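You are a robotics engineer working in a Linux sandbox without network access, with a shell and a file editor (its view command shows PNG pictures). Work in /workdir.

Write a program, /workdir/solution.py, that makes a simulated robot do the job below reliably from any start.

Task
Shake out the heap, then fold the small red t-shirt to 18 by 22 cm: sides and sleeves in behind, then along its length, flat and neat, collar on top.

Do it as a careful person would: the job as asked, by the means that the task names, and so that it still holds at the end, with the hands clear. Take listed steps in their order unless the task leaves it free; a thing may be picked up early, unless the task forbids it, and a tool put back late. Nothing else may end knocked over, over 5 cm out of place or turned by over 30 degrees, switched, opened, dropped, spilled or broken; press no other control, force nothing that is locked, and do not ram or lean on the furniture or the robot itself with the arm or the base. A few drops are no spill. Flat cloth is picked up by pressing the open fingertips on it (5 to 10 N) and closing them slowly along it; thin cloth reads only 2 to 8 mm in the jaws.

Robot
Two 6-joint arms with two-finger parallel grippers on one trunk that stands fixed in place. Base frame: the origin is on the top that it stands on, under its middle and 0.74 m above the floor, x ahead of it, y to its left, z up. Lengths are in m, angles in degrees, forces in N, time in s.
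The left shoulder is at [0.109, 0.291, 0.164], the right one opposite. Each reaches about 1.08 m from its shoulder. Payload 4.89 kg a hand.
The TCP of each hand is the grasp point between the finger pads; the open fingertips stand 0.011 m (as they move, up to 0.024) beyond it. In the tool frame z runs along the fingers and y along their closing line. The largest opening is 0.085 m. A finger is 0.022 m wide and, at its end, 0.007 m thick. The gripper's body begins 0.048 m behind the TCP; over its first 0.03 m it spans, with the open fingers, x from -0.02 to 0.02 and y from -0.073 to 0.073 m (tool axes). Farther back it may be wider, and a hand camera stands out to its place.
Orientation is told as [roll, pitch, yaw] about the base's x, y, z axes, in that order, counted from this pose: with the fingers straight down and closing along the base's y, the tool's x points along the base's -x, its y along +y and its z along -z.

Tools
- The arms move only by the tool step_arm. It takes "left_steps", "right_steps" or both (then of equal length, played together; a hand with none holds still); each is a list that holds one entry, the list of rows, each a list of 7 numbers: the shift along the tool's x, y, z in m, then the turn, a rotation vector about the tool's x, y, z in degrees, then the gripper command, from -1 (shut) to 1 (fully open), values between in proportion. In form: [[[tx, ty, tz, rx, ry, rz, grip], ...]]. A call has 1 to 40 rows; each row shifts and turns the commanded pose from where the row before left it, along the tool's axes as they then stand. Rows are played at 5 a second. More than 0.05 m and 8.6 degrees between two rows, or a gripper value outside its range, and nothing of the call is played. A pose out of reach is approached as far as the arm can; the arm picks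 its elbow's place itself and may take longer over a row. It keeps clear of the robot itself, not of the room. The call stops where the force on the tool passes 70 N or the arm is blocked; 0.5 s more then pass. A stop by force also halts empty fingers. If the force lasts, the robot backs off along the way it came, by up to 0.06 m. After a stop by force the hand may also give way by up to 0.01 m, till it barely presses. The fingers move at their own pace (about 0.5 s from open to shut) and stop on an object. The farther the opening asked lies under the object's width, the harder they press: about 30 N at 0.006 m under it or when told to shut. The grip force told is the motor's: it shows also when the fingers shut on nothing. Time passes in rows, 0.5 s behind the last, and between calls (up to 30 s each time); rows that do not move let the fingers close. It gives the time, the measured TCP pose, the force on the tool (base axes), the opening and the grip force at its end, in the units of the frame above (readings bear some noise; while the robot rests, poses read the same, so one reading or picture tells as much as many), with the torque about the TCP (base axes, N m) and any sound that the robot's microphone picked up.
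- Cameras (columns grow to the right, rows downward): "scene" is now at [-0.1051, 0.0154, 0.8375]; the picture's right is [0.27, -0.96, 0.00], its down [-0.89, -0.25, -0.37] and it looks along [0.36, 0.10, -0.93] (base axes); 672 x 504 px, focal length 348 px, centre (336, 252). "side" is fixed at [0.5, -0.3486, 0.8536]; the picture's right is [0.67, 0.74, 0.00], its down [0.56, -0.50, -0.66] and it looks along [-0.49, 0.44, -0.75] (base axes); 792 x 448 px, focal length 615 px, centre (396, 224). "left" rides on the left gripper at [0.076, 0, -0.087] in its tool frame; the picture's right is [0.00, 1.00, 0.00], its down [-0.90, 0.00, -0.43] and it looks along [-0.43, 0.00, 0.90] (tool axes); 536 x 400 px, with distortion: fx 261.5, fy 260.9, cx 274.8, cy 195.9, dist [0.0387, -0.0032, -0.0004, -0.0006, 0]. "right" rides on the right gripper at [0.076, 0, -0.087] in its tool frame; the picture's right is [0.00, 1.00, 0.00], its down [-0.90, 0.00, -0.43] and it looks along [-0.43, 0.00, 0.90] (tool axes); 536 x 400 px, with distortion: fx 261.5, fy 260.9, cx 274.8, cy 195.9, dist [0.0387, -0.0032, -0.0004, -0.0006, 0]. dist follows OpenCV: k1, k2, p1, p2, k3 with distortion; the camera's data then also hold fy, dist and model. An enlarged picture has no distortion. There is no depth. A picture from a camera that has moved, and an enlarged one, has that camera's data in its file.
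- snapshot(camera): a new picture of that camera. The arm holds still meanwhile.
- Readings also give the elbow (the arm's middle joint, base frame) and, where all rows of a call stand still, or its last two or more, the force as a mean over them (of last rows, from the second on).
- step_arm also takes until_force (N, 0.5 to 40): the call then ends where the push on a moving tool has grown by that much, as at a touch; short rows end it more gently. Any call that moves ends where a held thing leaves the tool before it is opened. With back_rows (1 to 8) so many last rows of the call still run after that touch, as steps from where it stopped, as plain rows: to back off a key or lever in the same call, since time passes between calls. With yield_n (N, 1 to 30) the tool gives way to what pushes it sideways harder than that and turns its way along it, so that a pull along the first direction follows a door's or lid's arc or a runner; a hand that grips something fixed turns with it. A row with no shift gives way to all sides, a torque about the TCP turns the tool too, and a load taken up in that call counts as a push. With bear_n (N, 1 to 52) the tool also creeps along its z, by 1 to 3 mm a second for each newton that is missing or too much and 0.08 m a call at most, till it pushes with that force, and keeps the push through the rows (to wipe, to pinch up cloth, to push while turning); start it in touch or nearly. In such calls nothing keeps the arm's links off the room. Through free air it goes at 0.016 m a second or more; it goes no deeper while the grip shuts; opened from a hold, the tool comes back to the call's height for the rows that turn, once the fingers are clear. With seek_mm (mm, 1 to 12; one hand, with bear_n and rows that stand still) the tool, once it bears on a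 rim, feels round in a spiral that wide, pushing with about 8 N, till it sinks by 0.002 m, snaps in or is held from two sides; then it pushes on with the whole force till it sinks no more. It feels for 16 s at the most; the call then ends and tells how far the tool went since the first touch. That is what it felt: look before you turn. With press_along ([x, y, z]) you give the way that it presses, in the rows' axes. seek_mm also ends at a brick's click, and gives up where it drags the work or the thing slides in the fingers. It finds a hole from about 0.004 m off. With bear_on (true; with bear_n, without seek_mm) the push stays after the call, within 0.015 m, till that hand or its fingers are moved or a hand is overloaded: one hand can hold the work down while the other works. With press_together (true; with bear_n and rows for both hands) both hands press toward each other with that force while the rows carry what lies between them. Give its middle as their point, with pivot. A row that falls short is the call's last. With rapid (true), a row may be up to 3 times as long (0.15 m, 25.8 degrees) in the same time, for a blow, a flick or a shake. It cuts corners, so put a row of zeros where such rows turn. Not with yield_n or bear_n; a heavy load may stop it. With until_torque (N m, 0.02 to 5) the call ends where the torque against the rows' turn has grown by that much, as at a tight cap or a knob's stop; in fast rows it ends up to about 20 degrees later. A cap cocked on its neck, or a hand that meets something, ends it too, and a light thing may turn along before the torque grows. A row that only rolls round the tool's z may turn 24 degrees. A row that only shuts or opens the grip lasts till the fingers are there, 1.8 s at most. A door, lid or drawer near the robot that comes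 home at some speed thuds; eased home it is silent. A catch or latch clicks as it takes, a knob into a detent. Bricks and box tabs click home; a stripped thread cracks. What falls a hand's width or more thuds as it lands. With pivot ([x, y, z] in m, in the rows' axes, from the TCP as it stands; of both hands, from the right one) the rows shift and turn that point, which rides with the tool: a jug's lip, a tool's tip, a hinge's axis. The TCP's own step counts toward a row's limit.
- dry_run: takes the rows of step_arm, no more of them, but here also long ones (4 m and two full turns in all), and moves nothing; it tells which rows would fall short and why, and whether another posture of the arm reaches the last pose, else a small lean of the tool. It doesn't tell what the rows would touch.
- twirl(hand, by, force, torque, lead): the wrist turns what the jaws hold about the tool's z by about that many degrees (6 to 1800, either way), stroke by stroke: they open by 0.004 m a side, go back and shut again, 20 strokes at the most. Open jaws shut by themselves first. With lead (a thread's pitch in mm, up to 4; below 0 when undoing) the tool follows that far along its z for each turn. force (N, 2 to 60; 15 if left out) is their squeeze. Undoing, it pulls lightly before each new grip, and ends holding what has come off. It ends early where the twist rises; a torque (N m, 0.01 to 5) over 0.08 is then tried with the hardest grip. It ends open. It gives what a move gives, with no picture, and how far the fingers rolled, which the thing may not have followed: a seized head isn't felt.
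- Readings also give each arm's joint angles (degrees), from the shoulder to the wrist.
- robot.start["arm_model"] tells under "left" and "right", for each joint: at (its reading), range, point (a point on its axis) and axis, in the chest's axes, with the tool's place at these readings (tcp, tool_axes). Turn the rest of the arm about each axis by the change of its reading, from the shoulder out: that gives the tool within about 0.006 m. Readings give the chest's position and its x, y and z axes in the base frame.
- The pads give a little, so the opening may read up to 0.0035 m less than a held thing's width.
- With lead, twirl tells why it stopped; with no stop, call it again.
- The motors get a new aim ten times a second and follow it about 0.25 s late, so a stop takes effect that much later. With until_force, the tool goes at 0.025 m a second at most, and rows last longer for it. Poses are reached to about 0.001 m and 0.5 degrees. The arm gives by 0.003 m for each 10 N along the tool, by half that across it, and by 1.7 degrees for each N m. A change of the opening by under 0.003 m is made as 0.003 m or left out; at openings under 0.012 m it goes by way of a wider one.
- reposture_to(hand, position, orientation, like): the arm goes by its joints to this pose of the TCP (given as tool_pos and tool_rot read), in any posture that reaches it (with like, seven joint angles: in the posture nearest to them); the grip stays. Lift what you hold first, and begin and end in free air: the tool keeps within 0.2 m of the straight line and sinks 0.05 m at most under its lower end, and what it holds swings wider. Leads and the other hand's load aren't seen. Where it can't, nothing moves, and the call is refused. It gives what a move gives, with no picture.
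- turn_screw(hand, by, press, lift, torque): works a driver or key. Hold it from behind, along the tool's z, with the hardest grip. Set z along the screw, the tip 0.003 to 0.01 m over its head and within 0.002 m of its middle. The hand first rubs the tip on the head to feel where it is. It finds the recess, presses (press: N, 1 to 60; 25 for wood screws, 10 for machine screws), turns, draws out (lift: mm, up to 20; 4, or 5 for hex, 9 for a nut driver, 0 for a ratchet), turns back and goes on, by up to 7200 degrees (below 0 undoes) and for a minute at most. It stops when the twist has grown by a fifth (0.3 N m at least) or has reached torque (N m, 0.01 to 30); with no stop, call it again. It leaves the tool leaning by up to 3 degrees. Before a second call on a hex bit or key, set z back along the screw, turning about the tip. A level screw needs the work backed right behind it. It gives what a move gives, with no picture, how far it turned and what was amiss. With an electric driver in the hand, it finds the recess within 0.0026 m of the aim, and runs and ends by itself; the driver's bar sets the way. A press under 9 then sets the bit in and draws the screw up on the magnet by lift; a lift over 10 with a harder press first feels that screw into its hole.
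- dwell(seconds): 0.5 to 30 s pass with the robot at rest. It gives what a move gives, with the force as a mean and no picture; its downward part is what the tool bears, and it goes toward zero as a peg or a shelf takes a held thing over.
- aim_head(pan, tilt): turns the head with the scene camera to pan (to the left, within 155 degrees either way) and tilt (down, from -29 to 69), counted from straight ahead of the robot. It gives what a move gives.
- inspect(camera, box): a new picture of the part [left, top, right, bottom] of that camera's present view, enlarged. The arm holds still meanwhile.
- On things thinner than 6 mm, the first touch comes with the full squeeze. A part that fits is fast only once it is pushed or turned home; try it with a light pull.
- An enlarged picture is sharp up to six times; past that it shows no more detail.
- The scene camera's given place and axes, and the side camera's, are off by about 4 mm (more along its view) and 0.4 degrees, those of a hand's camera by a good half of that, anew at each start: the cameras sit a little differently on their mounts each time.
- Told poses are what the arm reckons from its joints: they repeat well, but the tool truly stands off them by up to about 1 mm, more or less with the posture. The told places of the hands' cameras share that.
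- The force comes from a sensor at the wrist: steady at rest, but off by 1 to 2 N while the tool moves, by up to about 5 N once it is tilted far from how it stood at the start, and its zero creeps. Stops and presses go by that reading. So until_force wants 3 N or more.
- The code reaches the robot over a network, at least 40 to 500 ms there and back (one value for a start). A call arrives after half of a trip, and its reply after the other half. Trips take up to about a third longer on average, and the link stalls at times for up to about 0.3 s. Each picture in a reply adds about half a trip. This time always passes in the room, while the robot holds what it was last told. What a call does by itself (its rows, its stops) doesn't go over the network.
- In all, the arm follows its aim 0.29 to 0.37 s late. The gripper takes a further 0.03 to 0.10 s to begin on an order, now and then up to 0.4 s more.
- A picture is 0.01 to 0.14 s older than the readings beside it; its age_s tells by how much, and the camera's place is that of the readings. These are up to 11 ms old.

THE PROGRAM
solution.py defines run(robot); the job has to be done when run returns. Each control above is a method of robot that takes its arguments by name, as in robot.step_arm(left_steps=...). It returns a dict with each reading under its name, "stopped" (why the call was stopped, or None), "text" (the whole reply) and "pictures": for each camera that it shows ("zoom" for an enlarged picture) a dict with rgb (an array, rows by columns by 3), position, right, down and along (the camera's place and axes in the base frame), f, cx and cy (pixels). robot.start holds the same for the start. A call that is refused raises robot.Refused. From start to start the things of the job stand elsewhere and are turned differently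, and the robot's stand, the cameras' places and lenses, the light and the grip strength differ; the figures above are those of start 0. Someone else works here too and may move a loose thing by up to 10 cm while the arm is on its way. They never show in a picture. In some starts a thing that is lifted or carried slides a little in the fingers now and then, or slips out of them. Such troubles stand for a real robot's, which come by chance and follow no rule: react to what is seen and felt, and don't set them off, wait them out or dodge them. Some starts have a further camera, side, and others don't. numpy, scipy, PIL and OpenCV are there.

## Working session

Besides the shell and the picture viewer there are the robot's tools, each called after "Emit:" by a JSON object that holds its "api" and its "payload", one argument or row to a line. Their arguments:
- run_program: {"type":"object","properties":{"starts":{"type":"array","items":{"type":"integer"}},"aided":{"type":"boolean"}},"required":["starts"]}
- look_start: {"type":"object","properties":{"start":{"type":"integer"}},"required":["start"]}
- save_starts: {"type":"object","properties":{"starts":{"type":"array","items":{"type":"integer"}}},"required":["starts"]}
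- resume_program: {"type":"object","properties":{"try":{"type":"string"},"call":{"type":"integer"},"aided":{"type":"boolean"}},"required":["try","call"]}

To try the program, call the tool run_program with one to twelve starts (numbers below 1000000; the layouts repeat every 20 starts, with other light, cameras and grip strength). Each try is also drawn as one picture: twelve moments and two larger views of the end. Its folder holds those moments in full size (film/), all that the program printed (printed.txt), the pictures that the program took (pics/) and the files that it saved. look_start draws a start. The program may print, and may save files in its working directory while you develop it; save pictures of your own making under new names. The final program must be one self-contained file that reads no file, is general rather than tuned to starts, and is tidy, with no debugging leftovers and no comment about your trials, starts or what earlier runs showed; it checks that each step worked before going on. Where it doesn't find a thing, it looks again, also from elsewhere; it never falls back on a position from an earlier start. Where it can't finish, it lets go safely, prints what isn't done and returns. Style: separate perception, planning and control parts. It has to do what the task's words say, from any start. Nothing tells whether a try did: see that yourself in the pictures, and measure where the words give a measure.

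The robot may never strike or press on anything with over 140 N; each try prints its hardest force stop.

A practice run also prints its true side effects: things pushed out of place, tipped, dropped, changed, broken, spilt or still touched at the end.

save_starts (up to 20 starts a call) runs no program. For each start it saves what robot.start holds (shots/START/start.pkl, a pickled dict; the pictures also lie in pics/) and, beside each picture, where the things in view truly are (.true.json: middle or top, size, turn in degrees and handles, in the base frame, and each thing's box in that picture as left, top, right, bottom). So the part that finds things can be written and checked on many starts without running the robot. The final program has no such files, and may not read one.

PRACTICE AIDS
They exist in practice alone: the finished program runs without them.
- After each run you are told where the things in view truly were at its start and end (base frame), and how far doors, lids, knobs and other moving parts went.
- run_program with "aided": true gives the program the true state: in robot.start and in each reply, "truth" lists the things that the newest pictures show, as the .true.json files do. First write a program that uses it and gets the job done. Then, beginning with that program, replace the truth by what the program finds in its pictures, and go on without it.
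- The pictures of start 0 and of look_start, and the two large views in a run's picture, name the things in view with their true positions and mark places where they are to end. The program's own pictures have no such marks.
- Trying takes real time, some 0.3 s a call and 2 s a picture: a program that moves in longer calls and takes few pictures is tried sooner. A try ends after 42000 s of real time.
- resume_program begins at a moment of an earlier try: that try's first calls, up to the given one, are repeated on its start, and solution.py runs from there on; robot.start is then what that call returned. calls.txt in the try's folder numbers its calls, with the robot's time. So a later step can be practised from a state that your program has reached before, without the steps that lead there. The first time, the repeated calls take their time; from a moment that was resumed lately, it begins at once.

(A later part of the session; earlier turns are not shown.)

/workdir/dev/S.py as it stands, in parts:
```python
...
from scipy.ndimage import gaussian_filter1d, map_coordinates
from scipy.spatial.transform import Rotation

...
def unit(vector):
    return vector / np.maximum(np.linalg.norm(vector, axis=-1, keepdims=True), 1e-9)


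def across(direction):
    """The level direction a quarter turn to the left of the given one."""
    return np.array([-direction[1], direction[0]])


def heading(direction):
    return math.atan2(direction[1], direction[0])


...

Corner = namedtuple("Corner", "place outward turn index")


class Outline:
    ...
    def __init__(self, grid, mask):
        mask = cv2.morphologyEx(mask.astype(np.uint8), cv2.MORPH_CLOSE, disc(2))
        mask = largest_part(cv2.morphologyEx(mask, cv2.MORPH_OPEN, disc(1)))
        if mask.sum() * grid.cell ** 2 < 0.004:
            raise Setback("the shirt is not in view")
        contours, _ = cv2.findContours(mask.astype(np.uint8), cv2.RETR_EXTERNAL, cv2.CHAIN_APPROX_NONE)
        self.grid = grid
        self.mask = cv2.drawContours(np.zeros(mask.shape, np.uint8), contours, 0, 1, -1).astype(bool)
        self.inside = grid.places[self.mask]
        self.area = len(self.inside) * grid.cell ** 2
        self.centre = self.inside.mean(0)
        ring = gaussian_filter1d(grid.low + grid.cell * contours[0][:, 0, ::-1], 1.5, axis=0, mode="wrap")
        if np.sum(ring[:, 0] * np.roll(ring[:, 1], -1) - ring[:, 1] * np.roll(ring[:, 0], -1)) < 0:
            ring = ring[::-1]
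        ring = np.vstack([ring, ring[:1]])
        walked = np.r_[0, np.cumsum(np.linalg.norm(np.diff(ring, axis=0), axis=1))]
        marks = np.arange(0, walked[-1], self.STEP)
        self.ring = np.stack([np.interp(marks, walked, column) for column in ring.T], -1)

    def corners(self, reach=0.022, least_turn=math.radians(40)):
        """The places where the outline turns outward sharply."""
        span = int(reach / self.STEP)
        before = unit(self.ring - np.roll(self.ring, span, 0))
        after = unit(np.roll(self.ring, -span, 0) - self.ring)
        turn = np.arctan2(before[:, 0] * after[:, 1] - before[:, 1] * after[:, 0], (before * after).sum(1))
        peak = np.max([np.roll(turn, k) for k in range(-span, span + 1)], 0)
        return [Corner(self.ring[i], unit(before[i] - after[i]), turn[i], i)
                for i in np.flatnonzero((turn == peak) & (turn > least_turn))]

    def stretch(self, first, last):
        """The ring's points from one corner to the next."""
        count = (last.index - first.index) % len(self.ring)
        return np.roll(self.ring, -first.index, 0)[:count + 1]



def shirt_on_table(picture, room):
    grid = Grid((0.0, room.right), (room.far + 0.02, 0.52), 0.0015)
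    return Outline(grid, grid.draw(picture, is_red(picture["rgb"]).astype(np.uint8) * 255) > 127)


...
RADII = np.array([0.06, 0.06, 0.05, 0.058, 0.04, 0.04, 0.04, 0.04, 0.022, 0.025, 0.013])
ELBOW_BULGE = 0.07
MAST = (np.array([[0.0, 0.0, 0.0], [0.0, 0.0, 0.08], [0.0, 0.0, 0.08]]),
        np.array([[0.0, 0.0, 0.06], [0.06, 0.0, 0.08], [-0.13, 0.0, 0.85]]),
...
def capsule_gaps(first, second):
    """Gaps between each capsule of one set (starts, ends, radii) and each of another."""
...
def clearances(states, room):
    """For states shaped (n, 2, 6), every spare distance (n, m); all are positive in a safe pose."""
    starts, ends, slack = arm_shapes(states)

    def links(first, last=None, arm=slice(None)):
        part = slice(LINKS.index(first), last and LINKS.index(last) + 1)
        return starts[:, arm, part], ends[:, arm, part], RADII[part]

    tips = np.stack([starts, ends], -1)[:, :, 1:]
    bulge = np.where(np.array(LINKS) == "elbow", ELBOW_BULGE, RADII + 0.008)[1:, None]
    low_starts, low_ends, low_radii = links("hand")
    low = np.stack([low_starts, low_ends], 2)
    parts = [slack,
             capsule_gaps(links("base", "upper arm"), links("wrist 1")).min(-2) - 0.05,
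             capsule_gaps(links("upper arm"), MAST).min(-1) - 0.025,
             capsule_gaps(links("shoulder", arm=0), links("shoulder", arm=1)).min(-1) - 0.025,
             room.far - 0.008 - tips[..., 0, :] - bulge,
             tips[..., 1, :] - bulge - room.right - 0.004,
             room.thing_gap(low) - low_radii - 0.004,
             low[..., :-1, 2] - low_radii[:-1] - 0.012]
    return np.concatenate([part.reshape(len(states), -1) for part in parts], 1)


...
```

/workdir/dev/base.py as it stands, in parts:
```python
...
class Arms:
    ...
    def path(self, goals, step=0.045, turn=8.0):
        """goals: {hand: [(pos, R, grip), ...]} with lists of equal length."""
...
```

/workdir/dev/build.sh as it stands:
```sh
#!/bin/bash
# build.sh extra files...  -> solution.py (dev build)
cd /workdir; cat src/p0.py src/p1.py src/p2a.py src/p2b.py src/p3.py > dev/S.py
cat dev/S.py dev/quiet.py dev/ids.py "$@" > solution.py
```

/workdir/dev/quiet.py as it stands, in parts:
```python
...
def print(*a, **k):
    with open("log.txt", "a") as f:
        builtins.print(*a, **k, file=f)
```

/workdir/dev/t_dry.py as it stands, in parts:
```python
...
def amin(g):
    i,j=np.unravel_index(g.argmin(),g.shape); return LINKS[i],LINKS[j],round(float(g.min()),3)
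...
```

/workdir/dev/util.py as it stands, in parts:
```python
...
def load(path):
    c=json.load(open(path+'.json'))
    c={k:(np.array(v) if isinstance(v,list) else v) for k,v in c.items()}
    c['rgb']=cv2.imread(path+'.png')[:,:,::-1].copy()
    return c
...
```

```bash
cd /workdir; grep TRUTH runs/007_start4/log.txt | uniq | cut -c1-700; echo; cat shots/0/pics/000_scene.true.json | head -80; ls runs/007_start4 runs/007_start4/pics; cat dev/sheet.py dev/tops.py dev/util.py
```

```text
   TRUTH {'centre': [0.238, 0.07, 0.032], 'corners': [[0.286, -0.047, 0.008], [0.336, 0.026, 0.002], [0.167, 0.17, 0.004], [0.137, 0.121, 0.004]], 'top_z': 0.111, 'own_corners': [[0.159, 0.066, 0.001], [0.231, 0.075, 0.001], [0.287, -0.028, 0.001], [0.183, 0.147, 0.001]], 'lies_open': 0.2, 'neck': [0.322, 0.048, 0.005]}
   TRUTH {'centre': [0.399, 0.086, 0.443], 'corners': [[0.396, -0.175, 0.531], [0.413, -0.159, 0.52], [0.4, 0.293, 0.525], [0.381, 0.274, 0.495]], 'top_z': 0.538, 'own_corners': [[0.386, 0.235, 0.261], [0.396, -0.061, 0.254], [0.406, -0.162, 0.519], [0.405, 0.27, 0.516]], 'lies_open': 0.13, 'neck': [0.403, 0.074, 0.422]}
   TRUTH {'centre': [0.467, 0.089, 0.007], 'corners': [[0.289, -0.077, 0.009], [0.573, -0.15, 0.012], [0.552, 0.284, 0.017], [0.273, 0.232, 0.012]], 'top_z': 0.031, 'own_corners': [[0.275, 0.23, 0.002], [0.289, -0.077, 0.009], [0.568, -0.141, 0.001], [0.543, 0.261, 0.011]], 'lies_open': 0.66, 'neck': [0.449, 0.077, 0.002]}
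   TRUTH {'centre': [0.402, 0.055, 0.324], 'corners': [[0.441, -0.115, 0.186], [0.404, 0.25, 0.21], [0.395, 0.256, 0.212], [0.366, -0.13, 0.202]], 'top_z': 0.543, 'own_corners': [[0.399, 0.21, 0.529], [0.398, -0.109, 0.529], [0.373, -0.128, 0.192], [0.396, 0.238, 0.211]], 'lies_open': 0.11, 'neck': [0.393, 0.045, 0.125]}
   TRUTH {'centre': [0.368, 0.03, 0.006], 'corners': [[0.2, -0.164, 0.011], [0.534, -0.16, 0.015], [0.551, 0.165, 0.019], [0.208, 0.183, 0.01]], 'top_z': 0.036, 'own_corners': [[0.211, -0.16, 0.02], [0.532, -0.161, 0.023], [0.539, 0.103, 0.001], [0.181, 0.115, 0.007]], 'lies_open': 0.87, 'neck': [0.379, 0.227, 0.002]}
   TRUTH {'centre': [0.37, 0.03, 0.005], 'corners': [[0.214, -0.193, 0.019], [0.524, -0.187, 0.007], [0.552, 0.166, 0.015], [0.208, 0.181, 0.01]], 'top_z': 0.034, 'own_corners': [[0.216, -0.193, 0.008], [0.524, -0.187, 0.007], [0.539, 0.103, 0.001], [0.181, 0.113, 0.007]], 'lies_open': 0.91, 'neck': [0.379, 0.226, 0.002]}
   TRUTH {'centre': [0.408, 0.026, 0.007], 'corners': [[0.516, -0.189, 0.006], [0.551, 0.164, 0.017], [0.324, 0.237, 0.006], [0.293, -0.2, 0.002]], 'top_z': 0.042, 'own_corners': [[0.364, -0.201, 0.007], [0.516, -0.189, 0.006], [0.538, 0.101, 0.001], [0.403, 0.1, 0.022]], 'lies_open': 0.63, 'neck': [0.378, 0.225, 0.002]}
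   TRUTH {'centre': [0.386, 0.026, 0.01], 'corners': [[0.423, -0.185, 0.024], [0.464, 0.218, 0.011], [0.339, 0.238, 0.006], [0.292, -0.197, 0.003]], 'top_z': 0.042, 'own_corners': [[0.363, -0.201, 0.007], [0.423, -0.185, 0.024], [0.408, 0.111, 0.029], [0.413, 0.098, 0.017]], 'lies_open': 0.42, 'neck': [0.391, 0.224, 0.002]}
   TRUTH {'centre': [0.387, -0.005, 0.057], 'corners': [[0.426, -0.162, 0.025], [0.461, 0.042, 0.012], [0.313, 0.05, 0.024], [0.295, -0.176, 0.004]], 'top_z': 0.197, 'own_corners': [[0.366, -0.181, 0.007], [0.426, -0.162, 0.025], [0.419, 0.009, 0.078], [0.408, 0.039, 0.081]], 'lies_open': 0.25, 'neck': [0.38, 0.052, 0.181]}
   TRUTH {'centre': [0.386, -0.077, 0.018], 'corners': [[0.449, -0.183, 0.014], [0.459, 0.017, 0.021], [0.309, 0.017, 0.009], [0.296, -0.163, 0.004]], 'top_z': 0.058, 'own_corners': [[0.366, -0.172, 0.007], [0.43, -0.15, 0.011], [0.402, -0.098, 0.018], [0.406, -0.074, 0.025]], 'lies_open': 0.22, 'neck': [0.379, -0.17, 0.029]}

{"time_s": 0.0, "things": [{"name": "small red t-shirt", "centre": [0.188, 0.07, 0.032], "corners": [[0.236, -0.047, 0.008], [0.286, 0.026, 0.002], [0.117, 0.17, 0.004], [0.087, 0.121, 0.004]], "top_z": 0.111, "own_corners": [[0.109, 0.066, 0.001], [0.181, 0.075, 0.001], [0.237, -0.028, 0.001], [0.133, 0.147, 0.001]], "lies_open": 0.2, "neck": [0.272, 0.048, 0.005], "box": [299, 226, 396, 301]}, {"name": "welcome sign", "centre": [0.567, -0.114, 0.025], "size": [0.3, 0.036, 0.05], "yaw": -90.0, "tilt": 0, "foot_top_z": [0.0, 0.05], "box": [390, 132, 504, 177]}]}runs/007_start4:
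calls.txt
film
film.png
log.txt
pics
printed.txt
solution.py

runs/007_start4/pics:
000_left.json
000_left.png
000_right.json
000_right.png
000_scene.json
000_scene.png
000_side.json
000_side.png
002_scene.json
002_scene.png
005_zoom.json
005_zoom.png
008_left.json
008_left.png
009_right.json
009_right.png
018_zoom.json
018_zoom.png
023_zoom.json
023_zoom.png
026_left.json
026_left.png
027_right.json
027_right.png
036_zoom.json
036_zoom.png
039_scene.json
039_scene.png
043_zoom.json
043_zoom.png
045_left.json
045_left.png
046_right.json
046_right.png
053_left.json
053_left.png
054_right.json
054_right.png
058_zoom.json
058_zoom.png
060_left.json
060_left.png
061_right.json
061_right.png
068_left.json
068_left.png
069_right.json
069_right.png
073_zoom.json
073_zoom.png
076_left.json
076_left.png
077_right.json
077_right.png
083_scene.json
083_scene.png
085_left.json
085_left.png
086_right.json
086_right.png
090_zoom.json
090_zoom.png
import sys,glob; sys.path.insert(0,'/workdir/dev')
from util import *
# sheet.py run starts(comma) kind indices(comma) cols w h
run,starts,kind,idx=sys.argv[1:5]; cols,w,h=map(int,sys.argv[5:8])
ims=[]
for s in starts.split(','):
    fs=sorted(glob.glob(f'/workdir/runs/{run}_start{s}/pics/*{kind}.png'))
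    for i in (range(len(fs)) if idx=='all' else map(int,idx.split(','))):
        if -len(fs)<=i<len(fs):
            im=cv2.imread(fs[i])
            if len(sys.argv)>8:
                l,t,r,b=map(int,sys.argv[8].split(',')); im=im[t:b,l:r].copy()
            cv2.putText(im,f'{s}:{fs[i].split("/")[-1][:3]}',(5,25),0,im.shape[1]/700,(0,255,0),2); ims.append(im)
        else: ims.append(np.zeros((h,w,3),np.uint8))
cv2.imwrite('/workdir/dev/v.jpg',grid(ims,cols,(w,h)),[1,88])
import sys,glob; sys.path.insert(0,'/workdir/dev')
from util import *
# tops.py run starts idx cols [scale] : top views of zoom pictures with 5 cm grid ticks
run,starts,idx,cols=sys.argv[1:5]; res=float(sys.argv[5]) if len(sys.argv)>5 else 0.00125
box=eval(sys.argv[6]) if len(sys.argv)>6 else (0.1,0.62,-0.24,0.34)
ims=[]
for s in starts.split(','):
    fs=sorted(glob.glob(f'/workdir/runs/{run}_start{s}/pics/*zoom.png')); prev=None
    for i in map(int,idx.split(',')):
        if not -len(fs)<=i<len(fs): ims.append(np.zeros((10,10,3),np.uint8)); continue
        c=load(fs[i][:-4]); im=top(c,*box,res,0.004)
        f=im.astype(float); m=((f[...,1]<0.56*f[...,2])&(f[...,1]-f[...,0]<0.27*(f[...,2]-f[...,0]))&(f[...,2]>35)).astype(np.uint8)
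        im=np.clip(im*(170/np.median(f[...,2][m>0])),0,255).astype(np.uint8)
        if prev is not None: cv2.drawContours(im,prev,-1,(255,255,0),1)
        prev=[max(cv2.findContours(m,cv2.RETR_EXTERNAL,cv2.CHAIN_APPROX_NONE)[0],key=len)]
        for x in np.arange(0.1,0.65,0.05):
            for y in np.arange(-0.25,0.4,0.05): cv2.circle(im,(int((box[3]-y)/res),int((box[1]-x)/res)),1,(255,255,255),-1)
        cv2.putText(im,f'{s}:{fs[i].split("/")[-1][:3]}',(5,20),0,0.6,(0,255,0),2); ims.append(im)
h,w=max(i.shape[0] for i in ims),max(i.shape[1] for i in ims)
cv2.imwrite('/workdir/dev/v.jpg',grid(ims,int(cols),(w,h)),[1,90])
import json, cv2, numpy as np
def load(path):
    c=json.load(open(path+'.json'))
    c={k:(np.array(v) if isinstance(v,list) else v) for k,v in c.items()}
    c['rgb']=cv2.imread(path+'.png')[:,:,::-1].copy()
    return c
def project(cam,P):
    d=np.asarray(P,float)-cam['position']; z=d@cam['along']
    x=(d@cam['right'])/z; y=(d@cam['down'])/z
    if 'dist' in cam:
        k1,k2,p1,p2,k3=cam['dist']; r2=x*x+y*y; s=1+k1*r2+k2*r2*r2+k3*r2**3
        x,y=x*s+2*p1*x*y+p2*(r2+2*x*x), y*s+p1*(r2+2*y*y)+2*p2*x*y
    return np.stack([cam['cx']+cam['f']*x,cam['cy']+cam.get('fy',cam['f'])*y],-1)
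def top(cam,x0,x1,y0,y1,res=0.001,z=0):
    xs=np.arange(x1,x0,-res); ys=np.arange(y1,y0,-res)
    X,Y=np.meshgrid(xs,ys,indexing='ij')
    uv=project(cam,np.stack([X,Y,np.full_like(X,z)],-1)).astype(np.float32)
    return cv2.remap(cam['rgb'][:,:,::-1].copy(),uv[...,0],uv[...,1],cv2.INTER_LINEAR)
def grid(ims,cols,size=None):
    size=size or (ims[0].shape[1],ims[0].shape[0])
    out=[]
    for i in ims:
        s=min(size[0]/i.shape[1],size[1]/i.shape[0])
        j=cv2.resize(i,None,fx=s,fy=s,interpolation=cv2.INTER_AREA)
        k=np.zeros((size[1],size[0],3),np.uint8); k[:j.shape[0],:j.shape[1]]=j[:size[1],:size[0]]
        out.append(k)
    while len(out)%cols: out.append(np.zeros_like(out[0]))
    return np.vstack([np.hstack(out[i:i+cols]) for i in range(0,len(out),cols)])
```

View /workdir/runs/007_start4/film.png

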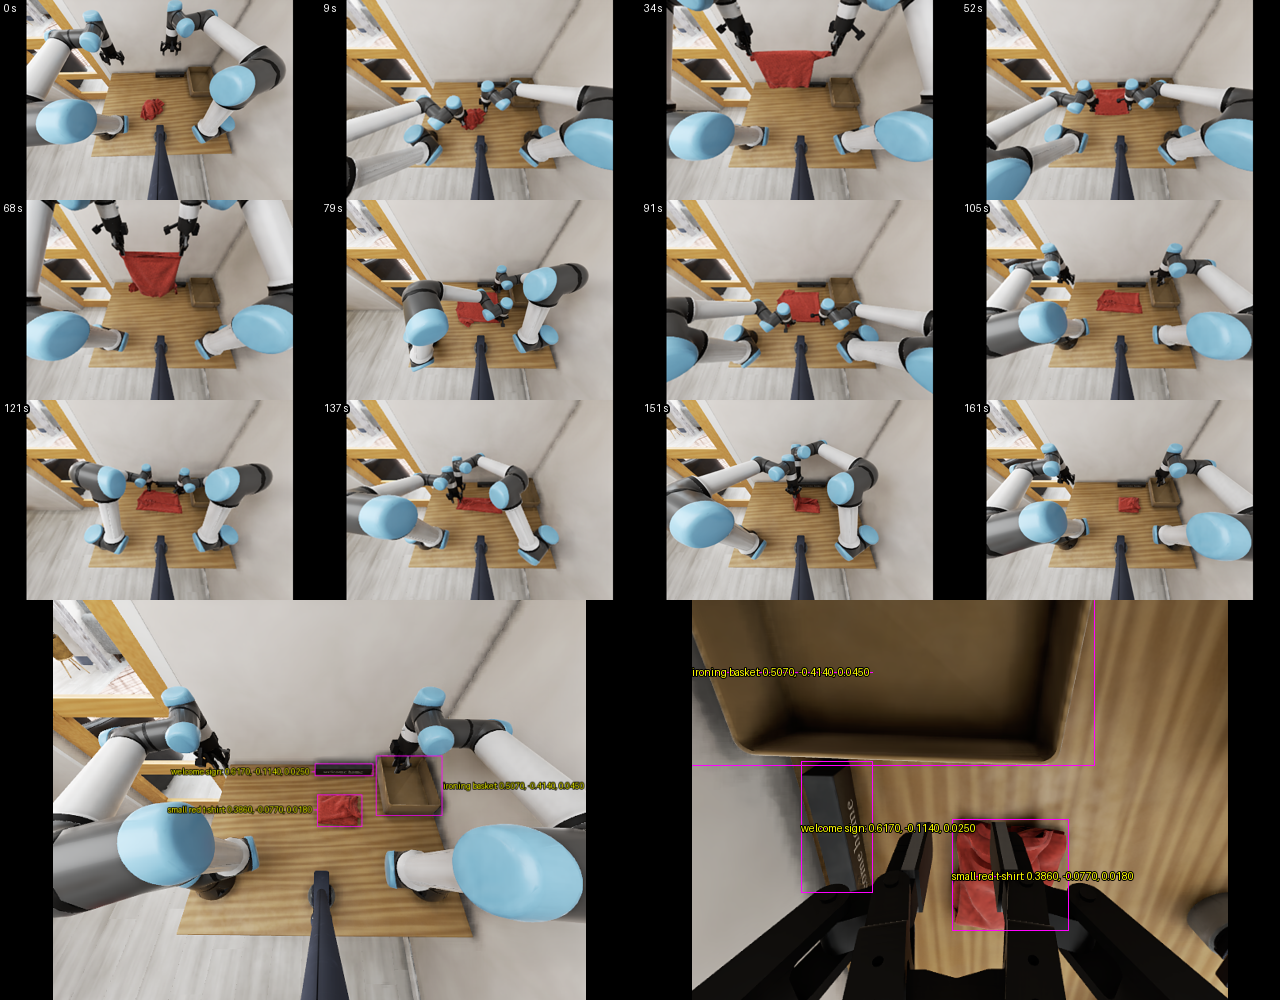

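```bash
cd /workdir; python3 dev/tops.py 007 0,1,2,3,4,5,12,13 2,4 4 0.0014
```

```text
(no output)
```

View /workdir/dev/v.jpg

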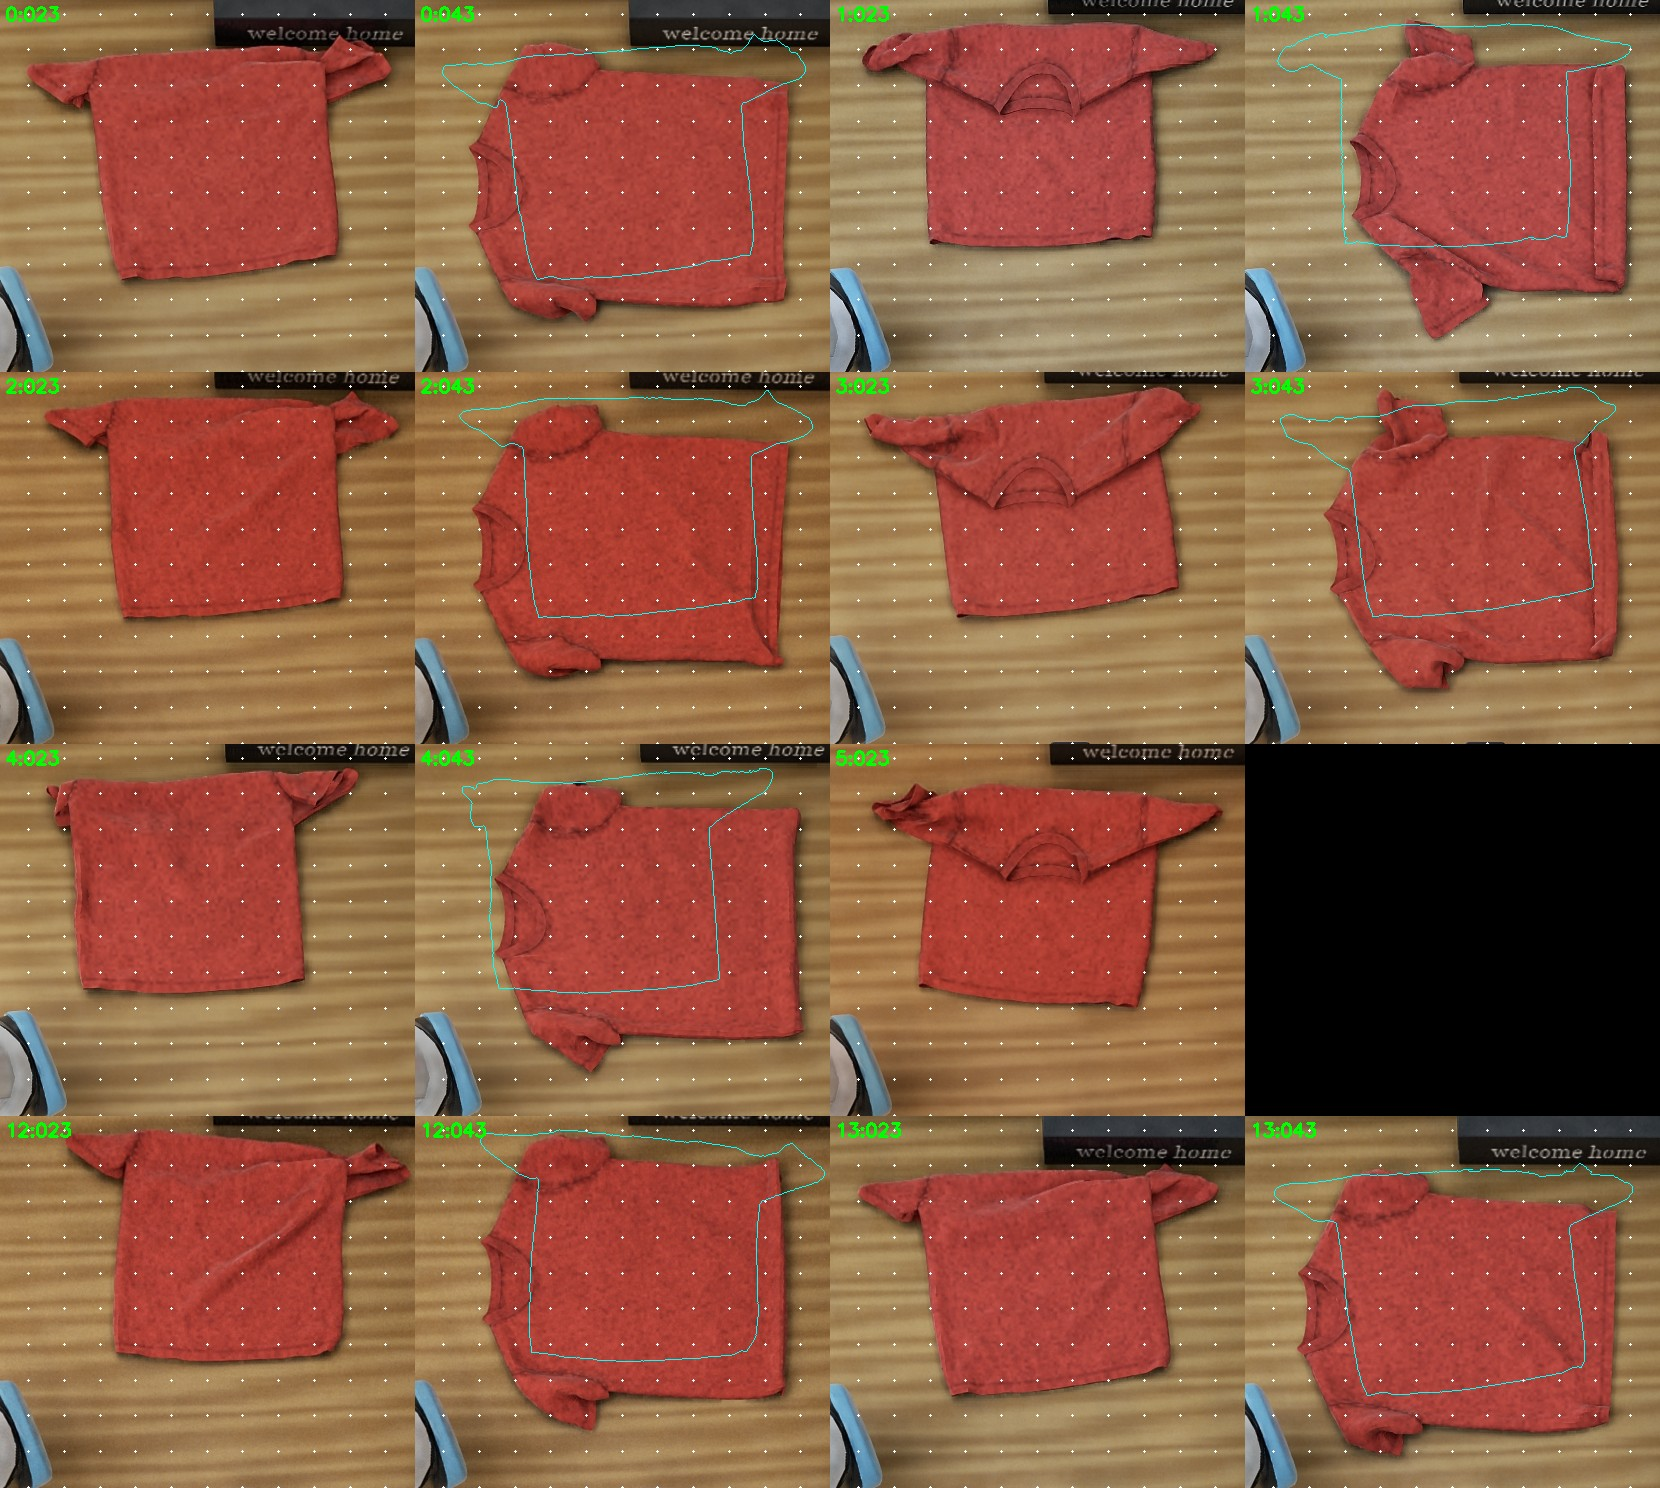

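```bash
cd /workdir; python3 dev/tops.py 007 0,1,3,4 4,5,6,7 4 0.0014
```

```text
(no output)
```

View /workdir/dev/v.jpg

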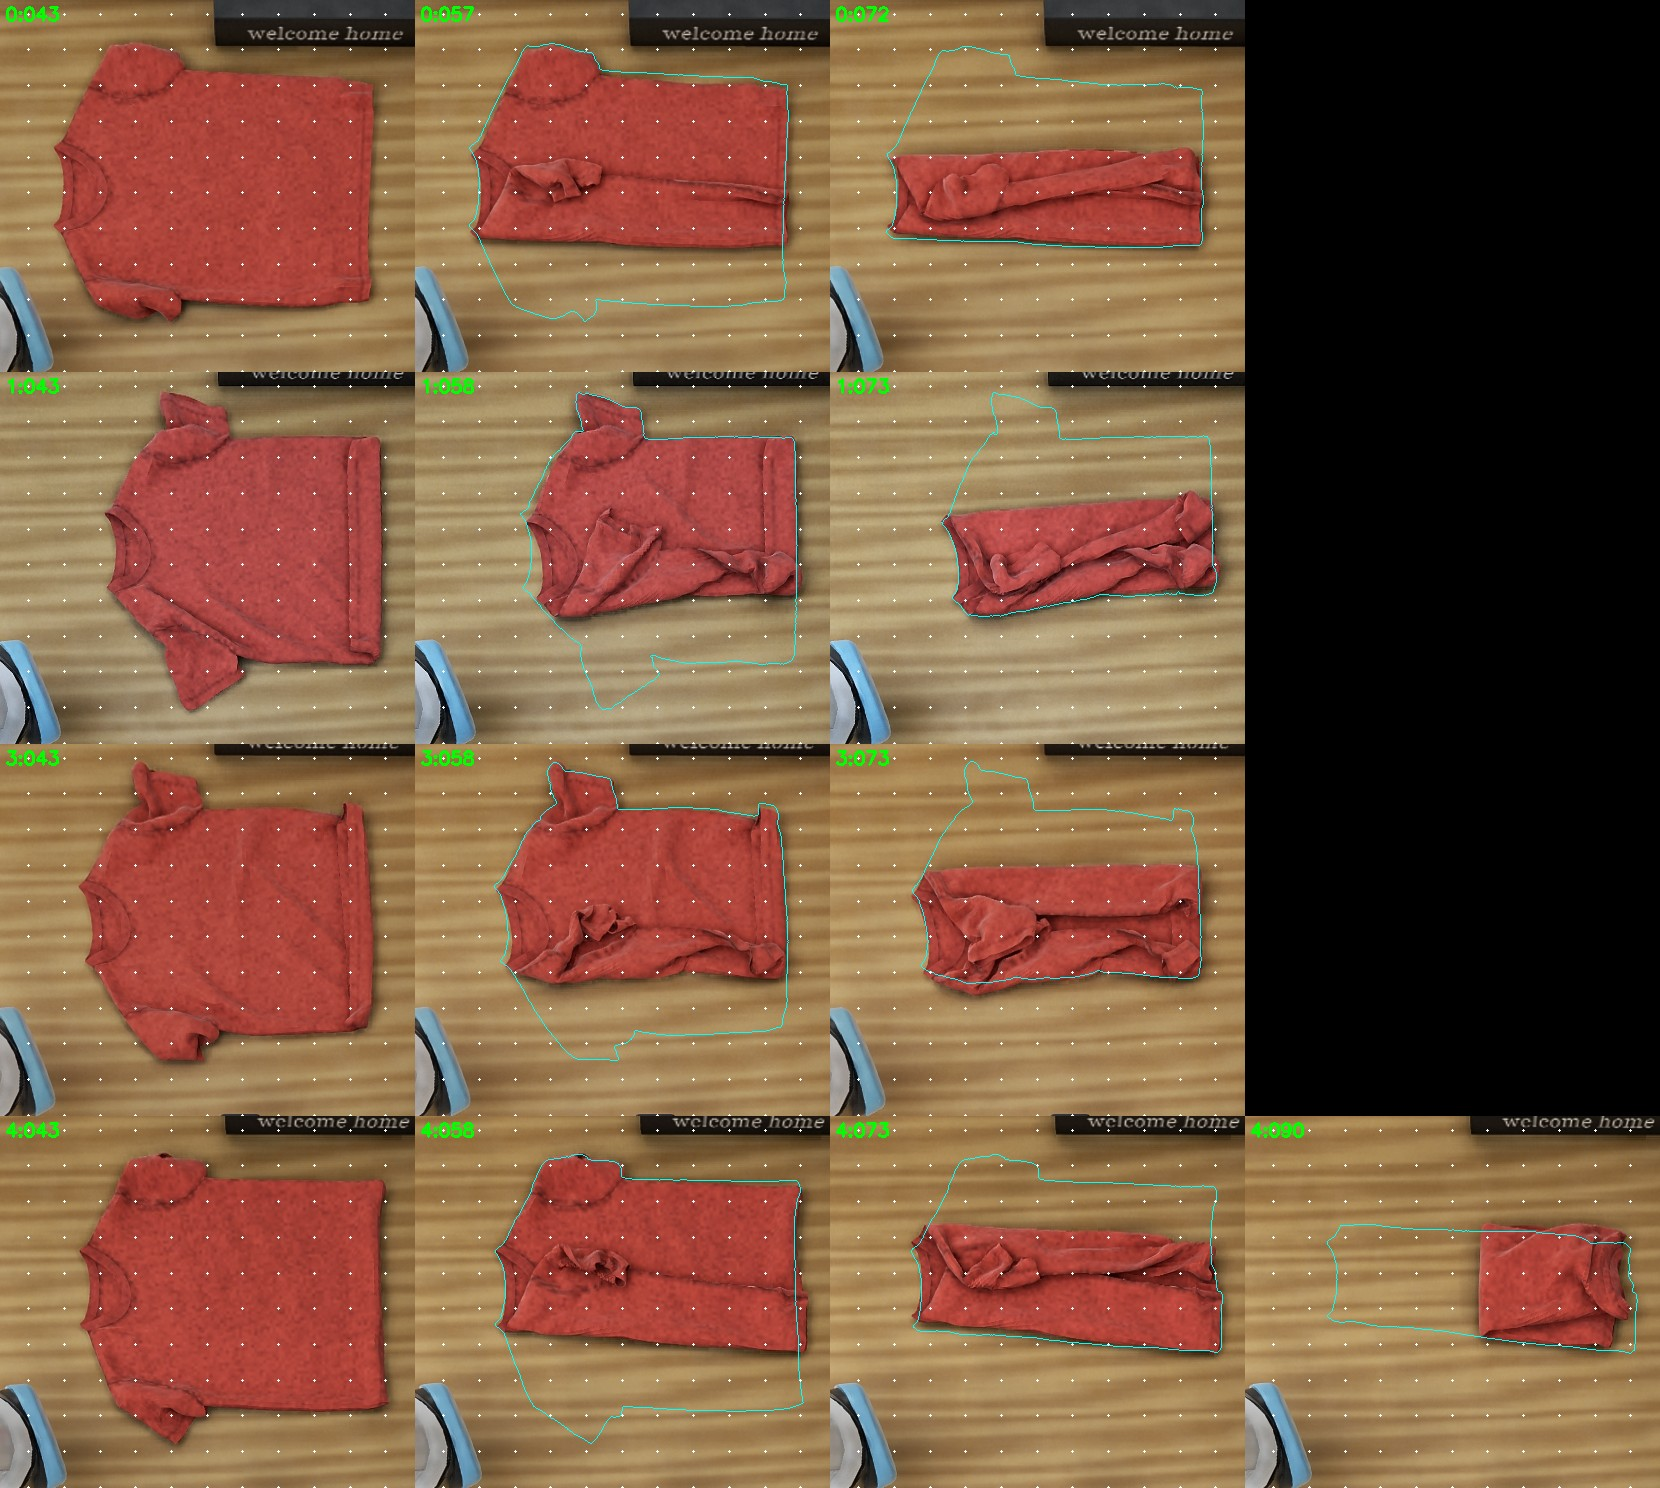

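```bash
cd /workdir; cat >> dev/t_dry.py <<'E'
M=np.array([0.02,0.02,0.022,0.04,0.015,0.02,0.012,0.012,0.004,0.004,0.004])
mm=M[:,None]+M
print('=== bad spare', sorted([(round(float((g-mm)[1:,1:].min()),3),amin(g-mm)[:2]) for st,g,t in bad])[::-1][:8])
print('ok passing',np.mean([(g-mm)[1:,1:].min()>0 for st,g in ok]))
E
python3 dev/t_dry.py | tail -n 2; grep -n -B12 -A3 SETBACK runs/007_start6/log.txt | cut -c1-420; grep -h "real" runs/005_start0/log.txt | head -30 | cut -c1-120
```

```text
=== bad spare [(0.014, ('camera', 'elbow')), (-0.005, ('hand', 'wrist 1')), (-0.005, ('hand', 'elbow')), (-0.006, ('elbow', 'camera')), (-0.007, ('wrist 2', 'wrist 1')), (-0.007, ('wrist 1', 'wrist 2')), (-0.008, ('wrist 1', 'wrist 2')), (-0.008, ('wrist 1', 'wrist 1'))]
ok passing 0.7254464285714286
43-hang length 0.282738773145782 area 0.09352125
44-#16 step_arm 22 {} real 235 clock 43.8 
45-      l [0.4902, 0.2839, 0.0364] [0.1, 0.0, 57.9] F [-0.1, -1.9, 0.4] w 0.0032 25.7
46-      r [0.4826, -0.2057, 0.0363] [17.8, -0.8, -86.1] F [0.0, 1.2, 0.3] w 0.0028 41.8
47-#17 step_arm 2 {} real 53 clock 45.5 
48-      l [0.4908, 0.2839, 0.0367] [0.1, -0.1, 57.9] F [-0.1, -0.2, 0.4] w 0.04 0.0
49-      r [0.4825, -0.2066, 0.0364] [17.8, -0.8, -86.1] F [-0.3, -0.1, 0.9] w 0.04 0.1
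50-#18 step_arm 10 {} real 38 clock 48.5 
51-      l [0.4495, 0.4109, 0.2445] [-0.1, 0.2, 57.9] F [0.1, -0.3, 0.4] w 0.04 0.1
52-      r [0.4496, -0.2992, 0.2453] [0.1, -0.1, -86.2] F [0.1, -0.3, 0.4] w 0.04 0.1
53-#19 inspect  {'camera': 'scene', 'box': [201, 210, 437, 366]} real 2 clock None 
54-   TRUTH {'centre': [0.418, 0.028, 0.006], 'corners': [[0.493, -0.218, 0.01], [0.509, 0.246, 0.006], [0.255, 0.211, 0.002], [0.217, -0.099, 0.009]], 'top_z': 0.031, 'own_corners': [[0.217, -0.099, 0.009], [0.255, 0.211, 0.002], [0.477, 0.252, 0.008], [0.48, -0.2, 0.006]], 'lies_open': 0.68, 'neck': [0.397, 0.028, 0.006]}
55:SETBACK the hands cannot reach the places to pinch
56-#20 snapshot  {'camera': 'scene'} real 3 clock None 
57-   TRUTH {'centre': [0.418, 0.028, 0.006], 'corners': [[0.493, -0.218, 0.01], [0.509, 0.246, 0.006], [0.255, 0.211, 0.002], [0.217, -0.099, 0.009]], 'top_z': 0.031, 'own_corners': [[0.217, -0.099, 0.009], [0.255, 0.211, 0.002], [0.477, 0.252, 0.008], [0.48, -0.2, 0.006]], 'lies_open': 0.68, 'neck': [0.397, 0.028, 0.006]}grep: runs/005_start0/log.txt: No such file or directory
```

```bash
cd /workdir; python3 - <<'E'
import re
s=open('src/p2a.py').read()
s=s.replace("ELBOW_BULGE = 0.07\n","BERTHS = np.array([0.02, 0.02, 0.022, 0.05, 0.015, 0.02, 0.012, 0.012, 0.004, 0.004, 0.004])\nELBOW_BULGE = 0.07\n")
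s=s.replace('''             capsule_gaps(links("shoulder", arm=0), links("shoulder", arm=1)).min(-1) - 0.025,
''','''             (capsule_gaps(links("shoulder", arm=0), links("shoulder", arm=1)) - BERTHS[1:]).min(-1) - BERTHS[1:],
''')
open('src/p2a.py','w').write(s)
s=open('src/p0.py').read()
s=s.replace("from scipy.spatial.transform","from scipy.spatial import cKDTree\nfrom scipy.spatial.transform")
open('src/p0.py','w').write(s)
s=open('src/p1.py').read()
s=s.replace('''        ring = np.vstack([ring, ring[:1]])
        walked = np.r_[0, np.cumsum(np.linalg.norm(np.diff(ring, axis=0), axis=1))]
        marks = np.arange(0, walked[-1], self.STEP)
        self.ring = np.stack([np.interp(marks, walked, column) for column in ring.T], -1)
''','''        self.ring = evenly_spaced(np.vstack([ring, ring[:1]]), self.STEP)
''')
i=s.index("    def stretch(self, first, last):"); j=s.index("def shirt_on_table")
s=s[:i]+'''    def match(self, shape):
        """The frame in which a line of points best follows a piece of the ring, and the misfit left."""
        model = evenly_spaced(np.array(shape), self.STEP) @ [1, 1j]
        ring, tree = self.ring @ [1, 1j], cKDTree(self.ring)
        pieces = ring[(np.arange(0, len(ring), 2)[:, None] + np.arange(len(model))) % len(ring)]
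        for narrowed in (40, 40, 10, 10, 1, 1):
            turns = np.exp(1j * np.angle(pieces @ (model - model.mean()).conj()))
            origins = pieces.mean(1) - turns * model.mean()
            placed = origins[:, None] + turns[:, None] * model
            misfits = np.sqrt(np.mean(np.abs(placed - pieces) ** 2, 1))
            best = np.argsort(misfits)[:narrowed]
            pieces = ring[tree.query(np.stack([placed[best].real, placed[best].imag], -1))[1]]
        origin, turn = origins[best[0]], turns[best[0]]
        return Frame(np.array([origin.real, origin.imag]), np.array([turn.real, turn.imag])), misfits[best[0]]


'''+s[j:]
s=s.replace('''Corner = namedtuple("Corner", "place outward turn index")
''','''class Frame:
    """Places on the table told as (along, to the left) from an origin."""

    def __init__(self, origin, along):
        self.origin, self.along, self.left = origin, along, across(along)

    def place(self, along, left):
        return self.origin + along * self.along + left * self.left

    def measure(self, places):
        return (places - self.origin) @ self.along, (places - self.origin) @ self.left


def evenly_spaced(line, step):
    walked = np.r_[0, np.cumsum(np.linalg.norm(np.diff(line, axis=0), axis=1))]
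    return np.stack([np.interp(np.arange(0, walked[-1], step), walked, column) for column in line.T], -1)


Corner = namedtuple("Corner", "place outward")
''').replace("Corner(self.ring[i], unit(before[i] - after[i]), turn[i], i)","Corner(self.ring[i], unit(before[i] - after[i]))")
open('src/p1.py','w').write(s)
E
dev/build.sh dev/e6.py
cat > dev/t_fit.py <<'E'
import sys,glob,time; sys.path.insert(0,'/workdir/dev')
import S, util, numpy as np, cv2
HEM=[(0.18,0.152),(0,0.152),(0,-0.152),(0.18,-0.152)]
NECK=[(-0.036,-0.125),(0,-0.055),(-0.011,-0.03),(-0.013,0),(-0.011,0.03),(0,0.055),(-0.036,0.125)]
class R: far=0.7; right=-0.5
for d in sorted(glob.glob('/workdir/runs/007_start*')):
    fs=sorted(glob.glob(d+'/pics/*zoom.png'))
    for i in (0,2,4):
        if i>=len(fs): continue
        o=S.shirt_on_table(util.load(fs[i][:-4]),R); t=time.time()
        h,mh=o.match(HEM); n,mn=o.match(NECK)
        print(d[-7:],i,'area %.3f'%o.area,'hem',h.origin.round(3),round(np.degrees(S.heading(h.along))),'%.4f'%mh,'| neck',n.origin.round(3),round(np.degrees(S.heading(n.along))),'%.4f'%mn,np.round(h.measure(n.origin),3),np.round(n.measure(o.centre),3),'%.2f'%(time.time()-t))
E
python3 dev/t_fit.py
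```

```text
_start0 0 area 0.032 hem [0.14  0.015] 46 0.0374 | neck [0.133 0.02 ] -139 0.0084 [-0.002  0.009] [-0.082  0.003] 0.03
_start0 2 area 0.110 hem [0.241 0.02 ] 7 0.0066 | neck [0.224 0.065] -179 0.0061 [-0.012  0.047] [-0.182  0.032] 0.03
_start0 4 area 0.141 hem [ 0.351 -0.178] 89 0.0058 | neck [0.357 0.261] 90 0.0019 [0.439 0.002] [-0.224 -0.003] 0.03
_start1 0 area 0.029 hem [0.187 0.003] 44 0.0404 | neck [0.291 0.107] 43 0.0090 [0.147 0.002] [-0.076 -0.003] 0.02
_start1 2 area 0.104 hem [0.279 0.043] 1 0.0050 | neck [0.586 0.186] 10 0.0045 [0.31  0.136] [-0.169 -0.111] 0.03
_start1 4 area 0.121 hem [ 0.371 -0.193] 90 0.0041 | neck [0.375 0.185] 92 0.0053 [ 0.378 -0.005] [-0.194  0.01 ] 0.03
start12 0 area 0.032 hem [0.194 0.018] 46 0.0373 | neck [0.185 0.023] -139 0.0084 [-0.002  0.01 ] [-0.083  0.004] 0.02
start12 2 area 0.105 hem [0.282 0.021] 0 0.0056 | neck [ 0.27  -0.028] -174 0.0059 [-0.012 -0.049] [-0.177 -0.026] 0.02
start12 4 area 0.138 hem [ 0.389 -0.178] 90 0.0079 | neck [0.388 0.243] 90 0.0021 [ 0.421 -0.001] [-0.215 -0.003] 0.03
start13 0 area 0.032 hem [0.139 0.017] 46 0.0376 | neck [0.131 0.022] -139 0.0085 [-0.002  0.009] [-0.082  0.003] 0.03
start13 2 area 0.105 hem [0.243 0.019] 8 0.0063 | neck [ 0.237 -0.031] -168 0.0061 [-0.013 -0.049] [-0.176 -0.035] 0.02
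start13 4 area 0.140 hem [ 0.335 -0.175] 88 0.0051 | neck [0.346 0.262] 89 0.0027 [0.437 0.004] [-0.222 -0.002] 0.02
start14 0 area 0.029 hem [ 0.147 -0.044] 44 0.0400 | neck [0.252 0.059] 42 0.0086 [0.147 0.   ] [-0.076 -0.002] 0.02
start14 2 area 0.103 hem [0.253 0.056] 5 0.0057 | neck [0.237 0.106] 180 0.0063 [-0.012  0.051] [-0.173  0.036] 0.02
start14 4 area 0.126 hem [ 0.365 -0.187] 91 0.0058 | neck [0.359 0.204] 94 0.0044 [ 0.39  -0.003] [-0.201  0.005] 0.02
_start2 0 area 0.032 hem [0.189 0.017] 46 0.0381 | neck [0.182 0.022] -139 0.0085 [-0.002  0.008] [-0.082  0.003] 0.02
_start2 2 area 0.103 hem [0.285 0.015] 5 0.0050 | neck [ 0.59  -0.105] -6 0.0060 [ 0.294 -0.144] [-0.16   0.114] 0.02
_start2 4 area 0.136 hem [ 0.366 -0.174] 87 0.0034 | neck [0.374 0.255] 91 0.0023 [0.429 0.012] [-0.219  0.   ] 0.02
_start3 0 area 0.029 hem [0.19  0.009] 44 0.0400 | neck [0.295 0.114] 43 0.0088 [0.148 0.003] [-0.077 -0.003] 0.02
_start3 2 area 0.099 hem [0.291 0.006] 8 0.0056 | neck [0.272 0.051] -177 0.0059 [-0.012  0.046] [-0.168  0.029] 0.02
_start3 4 area 0.126 hem [ 0.374 -0.177] 91 0.0046 | neck [0.366 0.219] 94 0.0042 [ 0.397 -0.001] [-0.203  0.006] 0.02
_start4 0 area 0.031 hem [0.19  0.003] 46 0.0388 | neck [0.183 0.007] -139 0.0086 [-0.001  0.008] [-0.081  0.003] 0.02
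_start4 2 area 0.099 hem [0.277 0.072] 2 0.0043 | neck [0.265 0.026] -174 0.0061 [-0.014 -0.045] [-0.171 -0.028] 0.02
_start4 4 area 0.135 hem [ 0.37  -0.195] 91 0.0065 | neck [0.378 0.224] 89 0.0027 [ 0.419 -0.015] [-0.215  0.004] 0.02
_start5 0 area 0.029 hem [0.182 0.003] 44 0.0404 | neck [0.287 0.107] 43 0.0090 [0.148 0.002] [-0.077 -0.003] 0.02
_start5 2 area 0.101 hem [0.263 0.06 ] -5 0.0052 | neck [0.567 0.165] 7 0.0047 [0.293 0.132] [-0.163 -0.1  ] 0.02
_start6 0 area 0.029 hem [0.136 0.003] 44 0.0403 | neck [0.241 0.106] 42 0.0090 [0.147 0.001] [-0.076 -0.002] 0.02
_start6 2 area 0.102 hem [0.232 0.05 ] -7 0.0050 | neck [0.537 0.149] 6 0.0051 [0.291 0.135] [-0.162 -0.101] 0.02
_start7 0 area 0.032 hem [0.192 0.007] 46 0.0374 | neck [0.183 0.012] -139 0.0085 [-0.002  0.009] [-0.082  0.003] 0.02
_start7 2 area 0.104 hem [0.443 0.207] -92 0.0051 | neck [0.274 0.002] -176 0.0065 [ 0.21  -0.163] [-0.175 -0.023] 0.02
_start7 4 area 0.139 hem [ 0.375 -0.183] 87 0.0056 | neck [0.4  0.25] 89 0.0021 [ 0.434 -0.005] [-0.22   0.009] 0.02
_start9 0 area 0.029 hem [0.181 0.007] 44 0.0399 | neck [0.284 0.111] 43 0.0088 [0.148 0.003] [-0.077 -0.003] 0.02
_start9 2 area 0.099 hem [0.288 0.016] -3 0.0051 | neck [0.587 0.133] 4 0.0050 [0.291 0.133] [-0.156 -0.108] 0.02
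_start9 4 area 0.139 hem [ 0.367 -0.177] 89 0.0067 | neck [0.361 0.252] 90 0.0024 [0.428 0.013] [-0.218 -0.01 ] 0.02
```

```bash
cd /workdir; python3 dev/tops.py 007 6,7,9,14 2,4 4 0.0014
```

```text
(no output)
```

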